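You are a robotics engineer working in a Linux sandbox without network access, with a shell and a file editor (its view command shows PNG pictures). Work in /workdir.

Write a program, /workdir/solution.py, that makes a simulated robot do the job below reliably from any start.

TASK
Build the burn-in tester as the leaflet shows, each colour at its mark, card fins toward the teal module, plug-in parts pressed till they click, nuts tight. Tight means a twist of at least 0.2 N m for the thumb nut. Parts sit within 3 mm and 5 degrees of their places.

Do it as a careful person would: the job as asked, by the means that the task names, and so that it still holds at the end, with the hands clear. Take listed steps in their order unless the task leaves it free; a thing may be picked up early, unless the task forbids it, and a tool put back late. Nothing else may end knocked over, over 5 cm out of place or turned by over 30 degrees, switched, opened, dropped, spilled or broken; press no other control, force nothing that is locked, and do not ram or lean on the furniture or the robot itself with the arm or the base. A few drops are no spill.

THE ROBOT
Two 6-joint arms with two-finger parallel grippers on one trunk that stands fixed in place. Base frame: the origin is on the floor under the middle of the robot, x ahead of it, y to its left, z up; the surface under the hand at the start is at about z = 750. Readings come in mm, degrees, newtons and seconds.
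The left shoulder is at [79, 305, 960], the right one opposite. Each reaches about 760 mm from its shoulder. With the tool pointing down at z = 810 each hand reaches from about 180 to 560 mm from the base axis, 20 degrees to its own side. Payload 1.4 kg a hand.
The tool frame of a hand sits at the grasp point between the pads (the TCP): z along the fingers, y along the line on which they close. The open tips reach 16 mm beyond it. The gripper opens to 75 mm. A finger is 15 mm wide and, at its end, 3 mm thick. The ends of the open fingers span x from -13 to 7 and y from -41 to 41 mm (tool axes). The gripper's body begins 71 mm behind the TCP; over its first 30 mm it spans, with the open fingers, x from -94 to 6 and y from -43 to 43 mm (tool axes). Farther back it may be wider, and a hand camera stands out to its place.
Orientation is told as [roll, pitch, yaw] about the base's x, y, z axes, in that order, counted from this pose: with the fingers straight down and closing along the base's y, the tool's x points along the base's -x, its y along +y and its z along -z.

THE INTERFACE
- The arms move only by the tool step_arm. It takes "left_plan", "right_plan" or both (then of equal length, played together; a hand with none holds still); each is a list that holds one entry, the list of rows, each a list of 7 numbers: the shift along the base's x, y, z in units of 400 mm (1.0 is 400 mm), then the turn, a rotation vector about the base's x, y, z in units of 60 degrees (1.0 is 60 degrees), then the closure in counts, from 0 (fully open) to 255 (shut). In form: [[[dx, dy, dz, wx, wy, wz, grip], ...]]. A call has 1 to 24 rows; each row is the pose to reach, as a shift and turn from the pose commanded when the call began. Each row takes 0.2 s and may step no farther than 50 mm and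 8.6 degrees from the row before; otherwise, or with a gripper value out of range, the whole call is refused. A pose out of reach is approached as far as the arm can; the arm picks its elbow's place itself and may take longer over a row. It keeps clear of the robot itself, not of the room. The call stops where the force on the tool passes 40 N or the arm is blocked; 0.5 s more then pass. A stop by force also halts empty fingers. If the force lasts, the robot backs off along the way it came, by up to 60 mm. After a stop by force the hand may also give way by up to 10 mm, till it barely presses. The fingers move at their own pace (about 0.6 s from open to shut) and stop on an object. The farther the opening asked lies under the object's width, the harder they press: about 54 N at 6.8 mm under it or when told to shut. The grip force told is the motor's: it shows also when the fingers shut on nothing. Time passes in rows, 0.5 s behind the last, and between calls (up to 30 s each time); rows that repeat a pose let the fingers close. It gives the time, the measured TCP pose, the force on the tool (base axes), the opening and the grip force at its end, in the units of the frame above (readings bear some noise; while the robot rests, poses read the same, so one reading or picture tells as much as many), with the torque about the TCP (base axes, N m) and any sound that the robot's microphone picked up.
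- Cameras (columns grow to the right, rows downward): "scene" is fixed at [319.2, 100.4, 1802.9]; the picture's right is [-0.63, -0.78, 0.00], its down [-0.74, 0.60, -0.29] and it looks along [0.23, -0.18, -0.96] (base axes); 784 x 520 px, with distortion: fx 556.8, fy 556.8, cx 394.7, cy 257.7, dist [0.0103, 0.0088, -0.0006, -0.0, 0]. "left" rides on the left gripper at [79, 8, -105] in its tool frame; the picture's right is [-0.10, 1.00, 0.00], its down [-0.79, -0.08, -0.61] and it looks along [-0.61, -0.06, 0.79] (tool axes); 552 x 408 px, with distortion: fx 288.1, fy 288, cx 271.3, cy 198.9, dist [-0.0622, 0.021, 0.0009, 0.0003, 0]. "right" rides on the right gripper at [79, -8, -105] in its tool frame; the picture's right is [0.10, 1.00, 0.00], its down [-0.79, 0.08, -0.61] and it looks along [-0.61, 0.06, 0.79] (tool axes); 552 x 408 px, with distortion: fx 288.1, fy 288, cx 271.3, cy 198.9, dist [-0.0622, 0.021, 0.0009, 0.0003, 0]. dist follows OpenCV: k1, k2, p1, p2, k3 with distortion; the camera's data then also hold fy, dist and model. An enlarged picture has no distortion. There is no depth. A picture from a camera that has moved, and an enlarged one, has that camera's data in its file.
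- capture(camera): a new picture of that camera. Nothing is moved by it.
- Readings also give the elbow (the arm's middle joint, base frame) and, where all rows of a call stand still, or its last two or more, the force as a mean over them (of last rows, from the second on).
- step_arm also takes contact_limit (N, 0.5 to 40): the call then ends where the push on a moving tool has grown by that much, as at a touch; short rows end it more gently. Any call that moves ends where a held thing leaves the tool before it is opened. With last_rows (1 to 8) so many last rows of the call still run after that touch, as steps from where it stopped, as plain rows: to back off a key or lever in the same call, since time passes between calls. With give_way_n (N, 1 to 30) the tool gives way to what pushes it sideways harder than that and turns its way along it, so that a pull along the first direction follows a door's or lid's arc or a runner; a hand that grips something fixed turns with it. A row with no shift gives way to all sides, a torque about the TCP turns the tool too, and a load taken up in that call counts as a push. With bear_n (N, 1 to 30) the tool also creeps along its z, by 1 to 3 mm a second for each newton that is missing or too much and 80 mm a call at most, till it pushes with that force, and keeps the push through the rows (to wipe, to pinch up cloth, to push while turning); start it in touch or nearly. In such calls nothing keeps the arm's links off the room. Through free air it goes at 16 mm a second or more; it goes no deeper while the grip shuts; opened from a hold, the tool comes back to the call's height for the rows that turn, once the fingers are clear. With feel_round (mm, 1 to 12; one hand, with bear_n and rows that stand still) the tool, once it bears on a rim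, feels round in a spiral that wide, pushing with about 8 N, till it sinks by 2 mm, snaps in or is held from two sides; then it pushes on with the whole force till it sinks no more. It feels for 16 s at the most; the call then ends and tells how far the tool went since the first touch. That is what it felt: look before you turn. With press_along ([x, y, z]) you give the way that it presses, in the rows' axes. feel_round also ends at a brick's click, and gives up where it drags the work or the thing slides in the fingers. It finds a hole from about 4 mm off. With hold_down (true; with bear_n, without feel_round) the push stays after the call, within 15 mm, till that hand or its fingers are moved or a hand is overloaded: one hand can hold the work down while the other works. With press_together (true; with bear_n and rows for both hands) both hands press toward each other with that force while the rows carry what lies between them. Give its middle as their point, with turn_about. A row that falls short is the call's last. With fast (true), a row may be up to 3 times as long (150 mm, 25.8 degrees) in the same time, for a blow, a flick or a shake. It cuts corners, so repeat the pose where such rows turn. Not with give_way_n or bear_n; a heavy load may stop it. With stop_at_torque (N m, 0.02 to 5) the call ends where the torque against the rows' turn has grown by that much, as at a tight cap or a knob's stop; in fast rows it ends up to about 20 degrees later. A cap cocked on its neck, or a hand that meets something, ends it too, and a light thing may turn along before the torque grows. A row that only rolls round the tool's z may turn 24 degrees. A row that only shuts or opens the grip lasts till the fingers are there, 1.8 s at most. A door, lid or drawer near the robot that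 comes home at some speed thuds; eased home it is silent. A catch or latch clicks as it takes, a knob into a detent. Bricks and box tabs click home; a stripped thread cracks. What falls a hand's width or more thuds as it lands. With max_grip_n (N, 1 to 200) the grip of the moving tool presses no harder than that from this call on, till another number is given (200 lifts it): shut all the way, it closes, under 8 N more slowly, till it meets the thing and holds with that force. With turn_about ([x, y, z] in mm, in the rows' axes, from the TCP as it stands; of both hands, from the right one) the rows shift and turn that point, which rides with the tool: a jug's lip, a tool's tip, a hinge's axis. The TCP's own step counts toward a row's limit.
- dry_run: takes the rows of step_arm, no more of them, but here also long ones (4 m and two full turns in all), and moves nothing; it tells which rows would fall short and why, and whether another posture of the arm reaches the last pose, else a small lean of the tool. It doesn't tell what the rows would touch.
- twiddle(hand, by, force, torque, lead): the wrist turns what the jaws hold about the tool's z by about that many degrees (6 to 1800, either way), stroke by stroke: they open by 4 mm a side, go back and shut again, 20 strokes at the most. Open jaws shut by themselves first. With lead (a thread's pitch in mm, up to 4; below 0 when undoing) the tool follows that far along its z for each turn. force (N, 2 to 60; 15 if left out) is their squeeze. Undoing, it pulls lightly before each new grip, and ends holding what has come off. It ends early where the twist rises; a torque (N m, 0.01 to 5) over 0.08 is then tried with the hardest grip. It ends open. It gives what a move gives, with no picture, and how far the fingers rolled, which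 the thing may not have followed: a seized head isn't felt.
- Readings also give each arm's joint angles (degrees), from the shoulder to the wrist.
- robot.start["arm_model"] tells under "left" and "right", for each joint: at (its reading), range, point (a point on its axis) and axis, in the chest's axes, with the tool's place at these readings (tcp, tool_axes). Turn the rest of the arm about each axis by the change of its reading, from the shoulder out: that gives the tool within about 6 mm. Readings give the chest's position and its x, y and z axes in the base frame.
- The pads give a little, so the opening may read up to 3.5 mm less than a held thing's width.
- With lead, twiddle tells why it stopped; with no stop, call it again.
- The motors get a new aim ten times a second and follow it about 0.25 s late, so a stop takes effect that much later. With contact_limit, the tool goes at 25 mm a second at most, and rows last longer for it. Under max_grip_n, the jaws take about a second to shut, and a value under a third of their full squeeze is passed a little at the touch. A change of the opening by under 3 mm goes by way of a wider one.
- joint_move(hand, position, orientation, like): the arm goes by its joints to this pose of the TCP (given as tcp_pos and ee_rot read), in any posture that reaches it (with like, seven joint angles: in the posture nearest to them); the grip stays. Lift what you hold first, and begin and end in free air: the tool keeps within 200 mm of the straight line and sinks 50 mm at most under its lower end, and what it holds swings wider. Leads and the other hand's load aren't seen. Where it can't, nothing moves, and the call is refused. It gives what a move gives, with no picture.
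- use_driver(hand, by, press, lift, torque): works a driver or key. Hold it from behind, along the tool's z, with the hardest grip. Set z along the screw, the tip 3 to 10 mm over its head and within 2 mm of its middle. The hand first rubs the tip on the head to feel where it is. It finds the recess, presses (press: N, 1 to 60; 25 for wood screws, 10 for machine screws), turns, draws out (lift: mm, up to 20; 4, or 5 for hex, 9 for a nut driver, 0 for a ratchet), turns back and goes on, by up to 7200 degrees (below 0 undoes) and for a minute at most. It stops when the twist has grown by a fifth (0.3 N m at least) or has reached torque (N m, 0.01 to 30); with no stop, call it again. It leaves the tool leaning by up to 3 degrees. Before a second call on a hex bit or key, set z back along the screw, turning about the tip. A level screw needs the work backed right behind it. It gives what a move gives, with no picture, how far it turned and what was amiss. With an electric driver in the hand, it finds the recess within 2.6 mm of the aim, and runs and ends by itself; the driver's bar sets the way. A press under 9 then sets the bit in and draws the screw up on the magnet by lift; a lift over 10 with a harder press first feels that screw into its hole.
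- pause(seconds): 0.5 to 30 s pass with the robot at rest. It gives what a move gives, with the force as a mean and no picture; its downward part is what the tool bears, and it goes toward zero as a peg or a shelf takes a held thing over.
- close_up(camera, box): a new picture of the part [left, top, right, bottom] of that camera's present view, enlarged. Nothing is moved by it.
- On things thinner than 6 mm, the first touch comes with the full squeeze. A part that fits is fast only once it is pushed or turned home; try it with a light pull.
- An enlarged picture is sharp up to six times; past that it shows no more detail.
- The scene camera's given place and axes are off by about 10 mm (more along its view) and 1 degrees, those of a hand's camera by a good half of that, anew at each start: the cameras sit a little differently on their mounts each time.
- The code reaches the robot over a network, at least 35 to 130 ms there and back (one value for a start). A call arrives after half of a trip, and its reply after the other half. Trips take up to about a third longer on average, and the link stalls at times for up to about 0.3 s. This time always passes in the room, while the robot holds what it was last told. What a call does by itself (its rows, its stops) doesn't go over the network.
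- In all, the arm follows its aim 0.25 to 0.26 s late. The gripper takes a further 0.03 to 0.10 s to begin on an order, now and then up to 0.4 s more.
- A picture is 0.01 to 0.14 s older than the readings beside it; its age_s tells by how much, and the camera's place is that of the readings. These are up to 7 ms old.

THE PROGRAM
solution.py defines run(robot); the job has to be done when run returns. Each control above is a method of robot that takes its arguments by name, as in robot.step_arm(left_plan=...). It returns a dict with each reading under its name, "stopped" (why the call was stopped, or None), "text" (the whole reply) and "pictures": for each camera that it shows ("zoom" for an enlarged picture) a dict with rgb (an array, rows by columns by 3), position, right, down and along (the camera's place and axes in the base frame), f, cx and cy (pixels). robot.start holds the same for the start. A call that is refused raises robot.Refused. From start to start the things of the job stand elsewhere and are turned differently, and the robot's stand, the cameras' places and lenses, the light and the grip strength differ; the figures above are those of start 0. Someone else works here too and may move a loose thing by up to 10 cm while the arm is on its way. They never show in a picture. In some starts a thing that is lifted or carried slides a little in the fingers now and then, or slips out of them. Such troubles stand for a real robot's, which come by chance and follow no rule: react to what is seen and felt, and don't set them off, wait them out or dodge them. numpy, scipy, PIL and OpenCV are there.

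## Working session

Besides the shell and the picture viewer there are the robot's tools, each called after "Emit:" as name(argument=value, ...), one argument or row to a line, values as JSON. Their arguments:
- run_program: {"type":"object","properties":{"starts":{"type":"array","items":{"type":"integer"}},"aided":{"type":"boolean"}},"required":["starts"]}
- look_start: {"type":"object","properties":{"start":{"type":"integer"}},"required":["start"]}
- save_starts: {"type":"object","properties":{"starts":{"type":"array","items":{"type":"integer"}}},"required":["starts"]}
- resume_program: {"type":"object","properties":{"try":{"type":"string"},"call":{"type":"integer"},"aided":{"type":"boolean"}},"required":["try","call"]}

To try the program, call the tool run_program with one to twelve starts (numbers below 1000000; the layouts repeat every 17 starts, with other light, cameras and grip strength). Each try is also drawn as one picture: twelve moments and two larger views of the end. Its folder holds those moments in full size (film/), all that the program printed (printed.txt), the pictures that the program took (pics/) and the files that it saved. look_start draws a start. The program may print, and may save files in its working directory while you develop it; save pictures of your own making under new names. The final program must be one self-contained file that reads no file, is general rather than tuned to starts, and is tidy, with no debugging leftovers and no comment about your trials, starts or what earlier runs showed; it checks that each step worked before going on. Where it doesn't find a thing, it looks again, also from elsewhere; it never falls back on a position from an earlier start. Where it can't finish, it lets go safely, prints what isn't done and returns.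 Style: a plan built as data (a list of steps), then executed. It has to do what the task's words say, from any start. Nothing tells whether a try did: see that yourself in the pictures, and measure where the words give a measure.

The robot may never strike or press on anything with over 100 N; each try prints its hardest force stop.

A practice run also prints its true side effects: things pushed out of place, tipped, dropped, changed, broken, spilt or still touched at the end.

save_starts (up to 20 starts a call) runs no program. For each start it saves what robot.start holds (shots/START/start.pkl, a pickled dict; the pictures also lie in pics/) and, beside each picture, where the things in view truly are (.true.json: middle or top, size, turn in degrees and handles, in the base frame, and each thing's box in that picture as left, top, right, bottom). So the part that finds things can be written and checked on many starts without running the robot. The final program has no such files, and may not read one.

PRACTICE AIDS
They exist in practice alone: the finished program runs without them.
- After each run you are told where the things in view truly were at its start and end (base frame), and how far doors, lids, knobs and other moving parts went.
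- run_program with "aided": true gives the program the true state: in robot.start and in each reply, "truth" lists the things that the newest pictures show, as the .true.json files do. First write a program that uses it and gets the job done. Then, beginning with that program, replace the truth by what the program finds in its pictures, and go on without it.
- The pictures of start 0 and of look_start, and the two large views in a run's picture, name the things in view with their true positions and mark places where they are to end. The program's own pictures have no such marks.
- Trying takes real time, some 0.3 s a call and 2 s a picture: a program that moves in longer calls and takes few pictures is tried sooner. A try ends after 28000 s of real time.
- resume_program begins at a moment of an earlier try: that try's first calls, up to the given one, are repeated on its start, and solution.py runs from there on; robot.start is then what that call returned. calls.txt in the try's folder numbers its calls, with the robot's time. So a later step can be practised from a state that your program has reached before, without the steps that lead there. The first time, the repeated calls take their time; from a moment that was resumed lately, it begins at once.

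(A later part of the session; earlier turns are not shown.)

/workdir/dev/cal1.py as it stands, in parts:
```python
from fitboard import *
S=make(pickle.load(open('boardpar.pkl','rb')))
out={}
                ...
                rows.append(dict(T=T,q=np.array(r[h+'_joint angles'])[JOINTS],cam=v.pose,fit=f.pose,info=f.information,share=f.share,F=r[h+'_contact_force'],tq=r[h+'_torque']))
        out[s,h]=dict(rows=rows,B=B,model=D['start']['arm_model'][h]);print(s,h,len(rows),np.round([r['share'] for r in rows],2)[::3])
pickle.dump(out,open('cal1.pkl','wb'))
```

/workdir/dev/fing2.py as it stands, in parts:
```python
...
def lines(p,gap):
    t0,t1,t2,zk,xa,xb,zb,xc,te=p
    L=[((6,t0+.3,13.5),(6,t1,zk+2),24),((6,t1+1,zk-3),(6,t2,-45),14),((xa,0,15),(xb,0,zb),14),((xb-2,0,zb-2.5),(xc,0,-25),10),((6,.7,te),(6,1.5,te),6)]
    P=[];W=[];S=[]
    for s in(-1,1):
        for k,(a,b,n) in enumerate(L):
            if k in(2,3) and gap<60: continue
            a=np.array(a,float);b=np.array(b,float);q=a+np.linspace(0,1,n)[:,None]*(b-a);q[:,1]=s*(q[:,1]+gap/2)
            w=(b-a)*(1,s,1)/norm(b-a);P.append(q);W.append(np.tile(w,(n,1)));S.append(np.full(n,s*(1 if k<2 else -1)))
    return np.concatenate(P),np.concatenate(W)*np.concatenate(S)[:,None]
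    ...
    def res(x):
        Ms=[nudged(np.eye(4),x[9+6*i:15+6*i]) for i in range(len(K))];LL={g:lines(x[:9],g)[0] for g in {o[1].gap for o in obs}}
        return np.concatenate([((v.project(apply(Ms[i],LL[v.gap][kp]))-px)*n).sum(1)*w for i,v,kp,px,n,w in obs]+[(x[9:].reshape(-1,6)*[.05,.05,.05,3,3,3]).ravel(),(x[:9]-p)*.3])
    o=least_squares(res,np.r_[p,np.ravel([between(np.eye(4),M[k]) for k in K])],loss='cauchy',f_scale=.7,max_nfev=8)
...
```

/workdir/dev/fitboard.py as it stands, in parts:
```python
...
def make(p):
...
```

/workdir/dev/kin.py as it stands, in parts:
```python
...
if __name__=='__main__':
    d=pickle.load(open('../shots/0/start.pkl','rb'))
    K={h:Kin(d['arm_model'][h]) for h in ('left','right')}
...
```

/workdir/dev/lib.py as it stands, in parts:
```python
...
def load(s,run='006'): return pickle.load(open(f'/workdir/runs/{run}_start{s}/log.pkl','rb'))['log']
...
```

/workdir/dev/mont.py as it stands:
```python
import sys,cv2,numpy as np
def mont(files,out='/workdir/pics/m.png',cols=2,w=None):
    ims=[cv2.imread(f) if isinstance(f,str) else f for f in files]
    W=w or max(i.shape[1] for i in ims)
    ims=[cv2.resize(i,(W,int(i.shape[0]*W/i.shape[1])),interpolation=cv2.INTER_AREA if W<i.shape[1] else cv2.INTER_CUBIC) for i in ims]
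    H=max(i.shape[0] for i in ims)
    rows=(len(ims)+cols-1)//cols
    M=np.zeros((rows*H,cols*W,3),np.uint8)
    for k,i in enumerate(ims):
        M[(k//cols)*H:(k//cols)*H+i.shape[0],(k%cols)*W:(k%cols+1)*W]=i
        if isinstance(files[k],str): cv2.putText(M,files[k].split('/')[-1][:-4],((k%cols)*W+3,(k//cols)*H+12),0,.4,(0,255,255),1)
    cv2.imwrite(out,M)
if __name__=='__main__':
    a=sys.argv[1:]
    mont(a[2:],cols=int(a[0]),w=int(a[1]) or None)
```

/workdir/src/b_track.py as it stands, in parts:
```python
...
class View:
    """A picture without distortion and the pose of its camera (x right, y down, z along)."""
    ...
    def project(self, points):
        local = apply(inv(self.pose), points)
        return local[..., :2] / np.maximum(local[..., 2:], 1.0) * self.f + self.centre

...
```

View /workdir/pics/m.png

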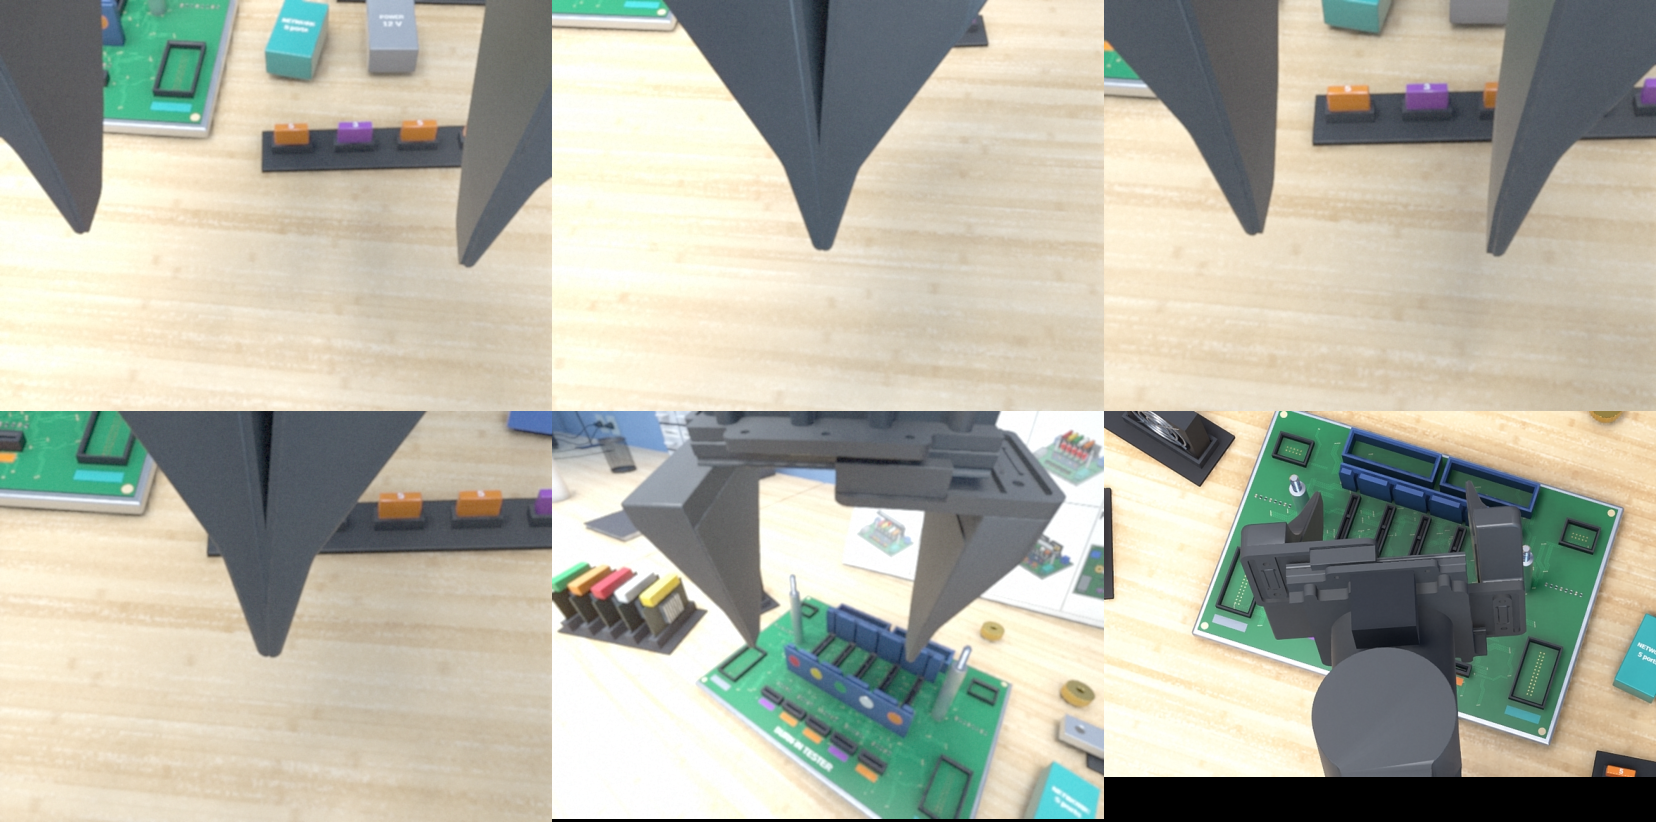

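```bash
cd /workdir/dev && sed -i 's/s\*(1 if k<2 else -1)/s*(-1 if k in(2,3) else 1)/; s/(x\[:9\]-p)\*.3\])/(x[:9]-p)*.3,[(x[8]-15.8)*30]])/' fing2.py && time python3 fing2.py
```

```text
[  3.16   7.08  22.66  -7.9   -4.74 -15.5    2.77 -32.82  15.8 ] 0.3704623391697982
[[ -1.32  -0.98   1.06  -0.19   1.41   0.11]
 [ -6.79   0.63   1.94   0.55   1.1    0.38]
 [  0.25   1.45   0.97   0.78   0.57   0.87]
 [ -6.33   3.47   6.47   1.07   1.25   1.1 ]
 [-12.21  -1.18   3.85   0.49   0.66   0.61]
 [ 11.64  -4.14 -15.71  -0.8    0.51  -1.24]]
(0, 'right') [75.   75.47 37.   37.02]
(0, 'left') [75.   75.15 37.   37.3 ]
(8, 'right') [75.1  75.09 37.   37.04]
(8, 'left') [75.1  75.38 37.   37.09]
(11, 'right') [75.   75.04 37.   36.95]
(11, 'left') [75.   75.26 37.   36.87]
real	0m11.391s
user	0m16.976s
sys	0m0.915s
```

View /workdir/pics/m.png

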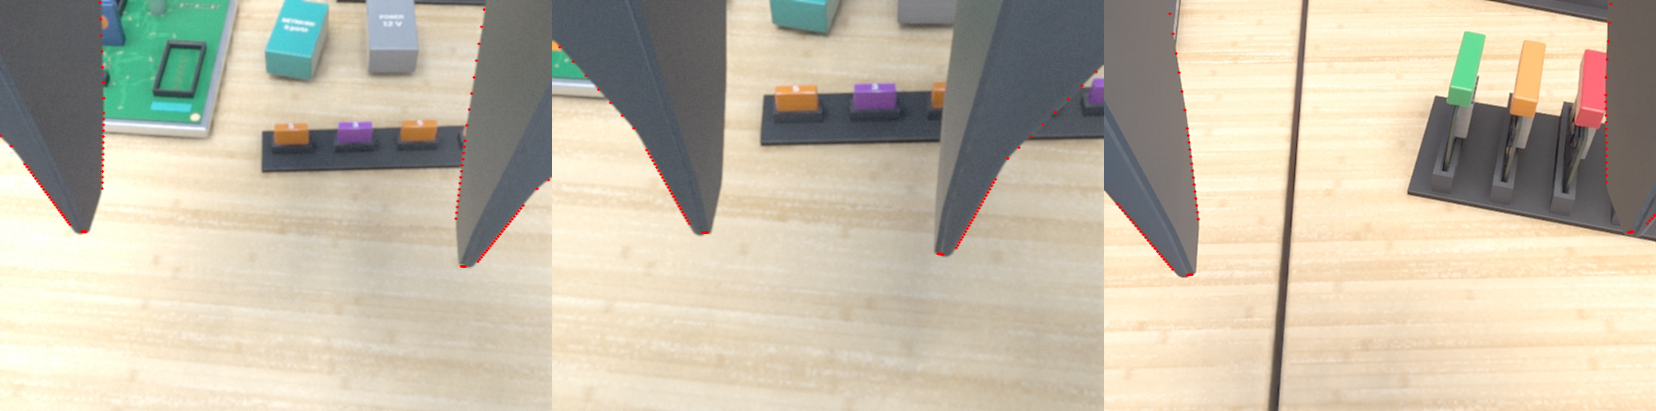

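```bash
cd /workdir/dev
cat > v3.py <<'E'
from fitboard import *
import json
S=make(pickle.load(open('boardpar.pkl','rb')))
st=pickle.load(open('../shots/0/start.pkl','rb'));print(np.array(st['arm_model']['right']['range'])[JOINTS].tolist())
print(json.load(open('../shots/0/pics/000_scene.true.json')).__class__)
ims=[]
for s in range(17):
    st=pickle.load(open(f'../shots/{s}/start.pkl','rb'));v=View(st['pictures']['scene'])
    gx,gy=np.mgrid[900:150:-2.5,450:-650:-2.5]
    px=v.project(np.stack([gx,gy,gx*0+755],-1)).astype(np.float32)
    im=cv2.remap(v.rgb,px[...,0],px[...,1],cv2.INTER_LINEAR)[...,::-1].copy()
    for x in(300,400,700):cv2.line(im,(0,int((900-x)/2.5)),(12,int((900-x)/2.5)),(0,0,255),1)
    cv2.line(im,(180,290),(180,300),(0,0,255),1)
    cv2.putText(im,str(s),(15,20),0,.6,(0,0,255),2);ims.append(im)
mont(ims[:16],cols=4)
E
python3 v3.py; head -c 900 ../shots/0/pics/000_scene.true.json
```

```text
[[-148.0, 173.0], [-88.0, 118.0], [2.0, 175.0], [-88.0, 88.0], [2.0, 178.0], [-118.0, 118.0]]
<class 'dict'>
{"time_s": 0.0, "things": [{"name": "retaining bar", "centre": [696.0, -336.0, 766.0], "size": [180.0, 22.0, 9.0], "yaw": -83.0, "tilt": 0, "foot_top_z": [762.0, 771.0], "box": [416, 114, 483, 177]}, {"name": "fan cartridge", "centre": [590.0, 283.0, 784.0], "size": [60.0, 15.0, 60.0], "yaw": -56.0, "tilt": 0, "foot_top_z": [754.0, 814.0], "box": [212, 354, 241, 392]}, {"name": "fan cartridge", "centre": [643.0, 203.0, 784.0], "size": [60.0, 15.0, 60.0], "yaw": -56.0, "tilt": 0, "foot_top_z": [754.0, 814.0], "box": [234, 304, 261, 342]}, {"name": "plug-in relay", "centre": [554.0, -280.0, 767.0], "size": [28.0, 21.0, 34.0], "yaw": -127.0, "tilt": 0, "foot_top_z": [750.0, 783.0], "box": [467, 202, 483, 217]}, {"name": "plug-in relay", "centre": [562.0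, -387.0, 767.0], "size": [28.0, 21.0, 34.0], "yaw": -125.0, "tilt": 0, "foot_top_z": [750.0, 783.0], "box": [504, 168, 521, 184]}, {"name":
```

View /workdir/pics/m.png

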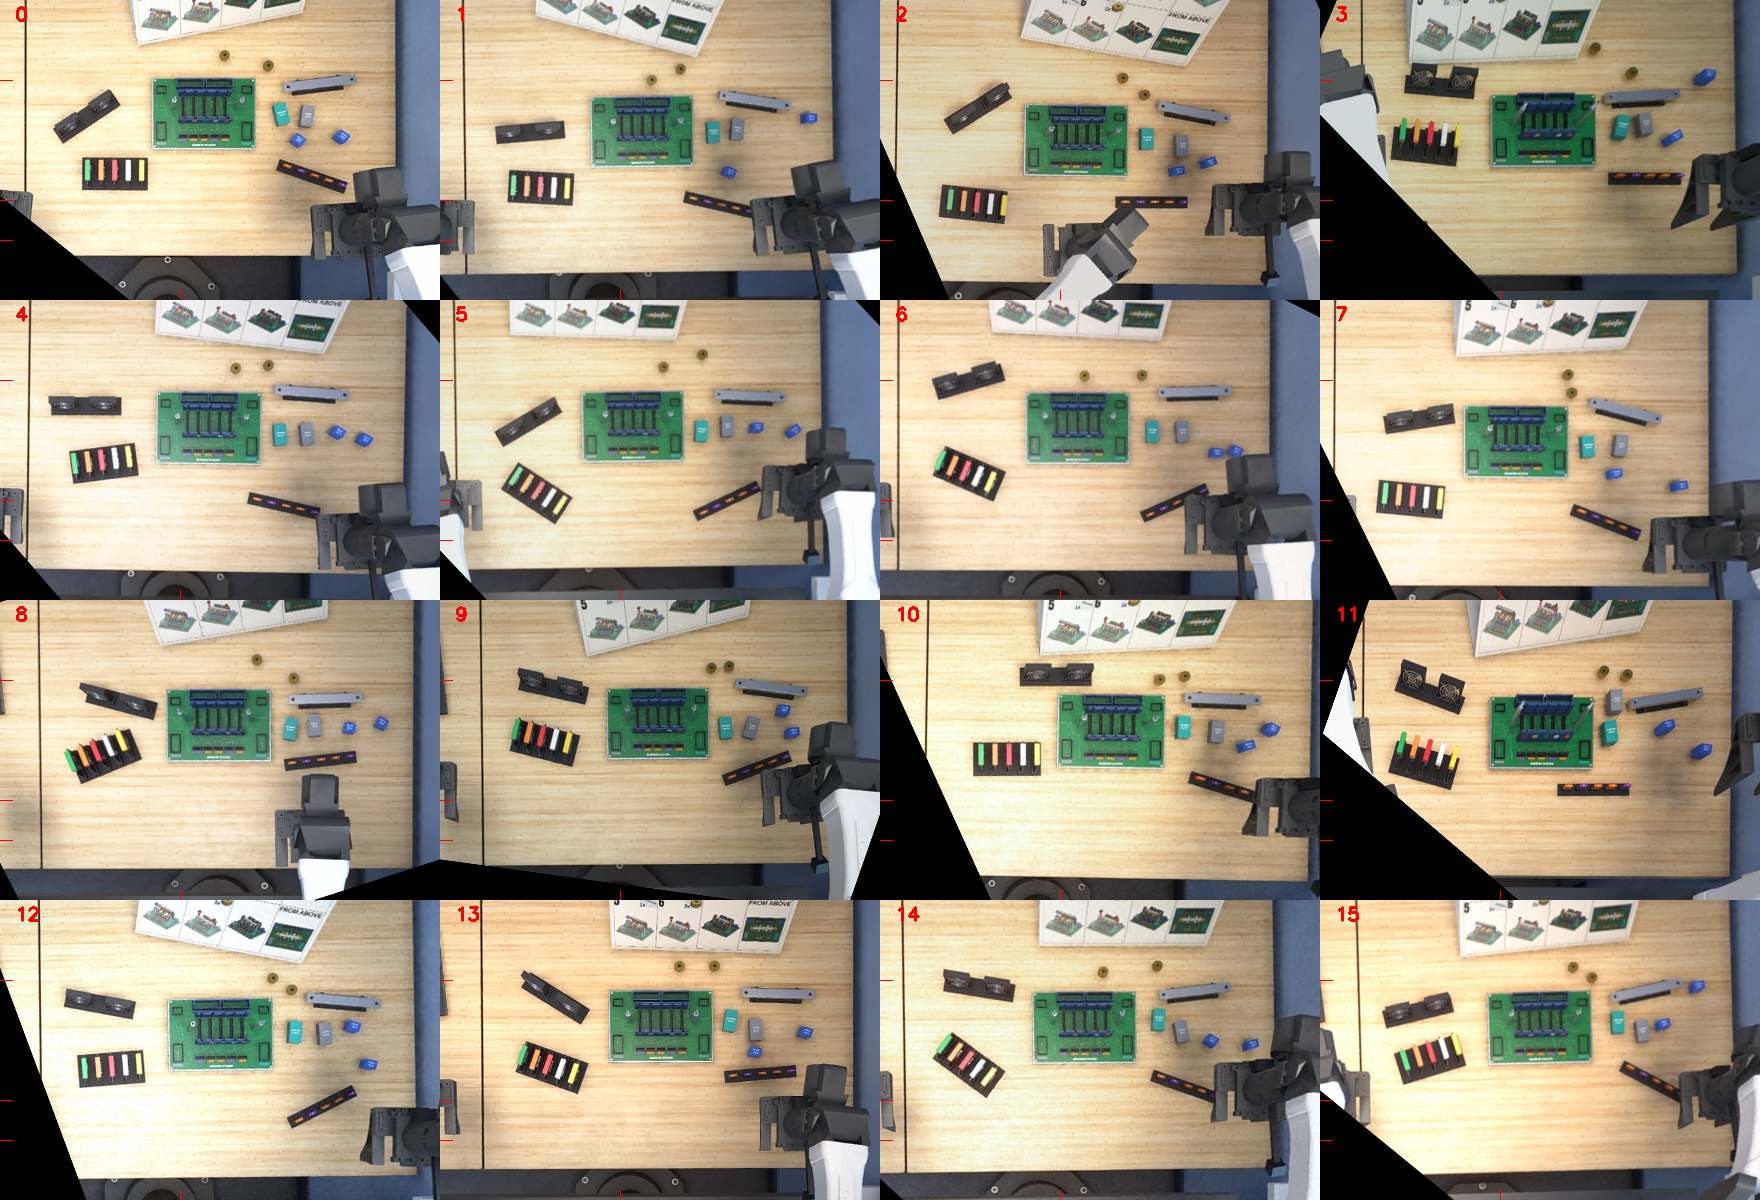

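```bash
cd /workdir/dev && cat > v2.py <<'E'
from lib import *
ims=[]
for s in(0,):
  for l in load(s):
    if l['tag']=='parts':
        im=np.asarray(l['pic']['rgb']);ims.append((255*(im/255.)**.7).astype(np.uint8)[::-1,::-1,::-1])
ims.append(cv2.imread('../runs/002_start0/z_l2.png'))
mont(ims,cols=3,w=600)
E
python3 v2.py
```

```text
(no output)
```

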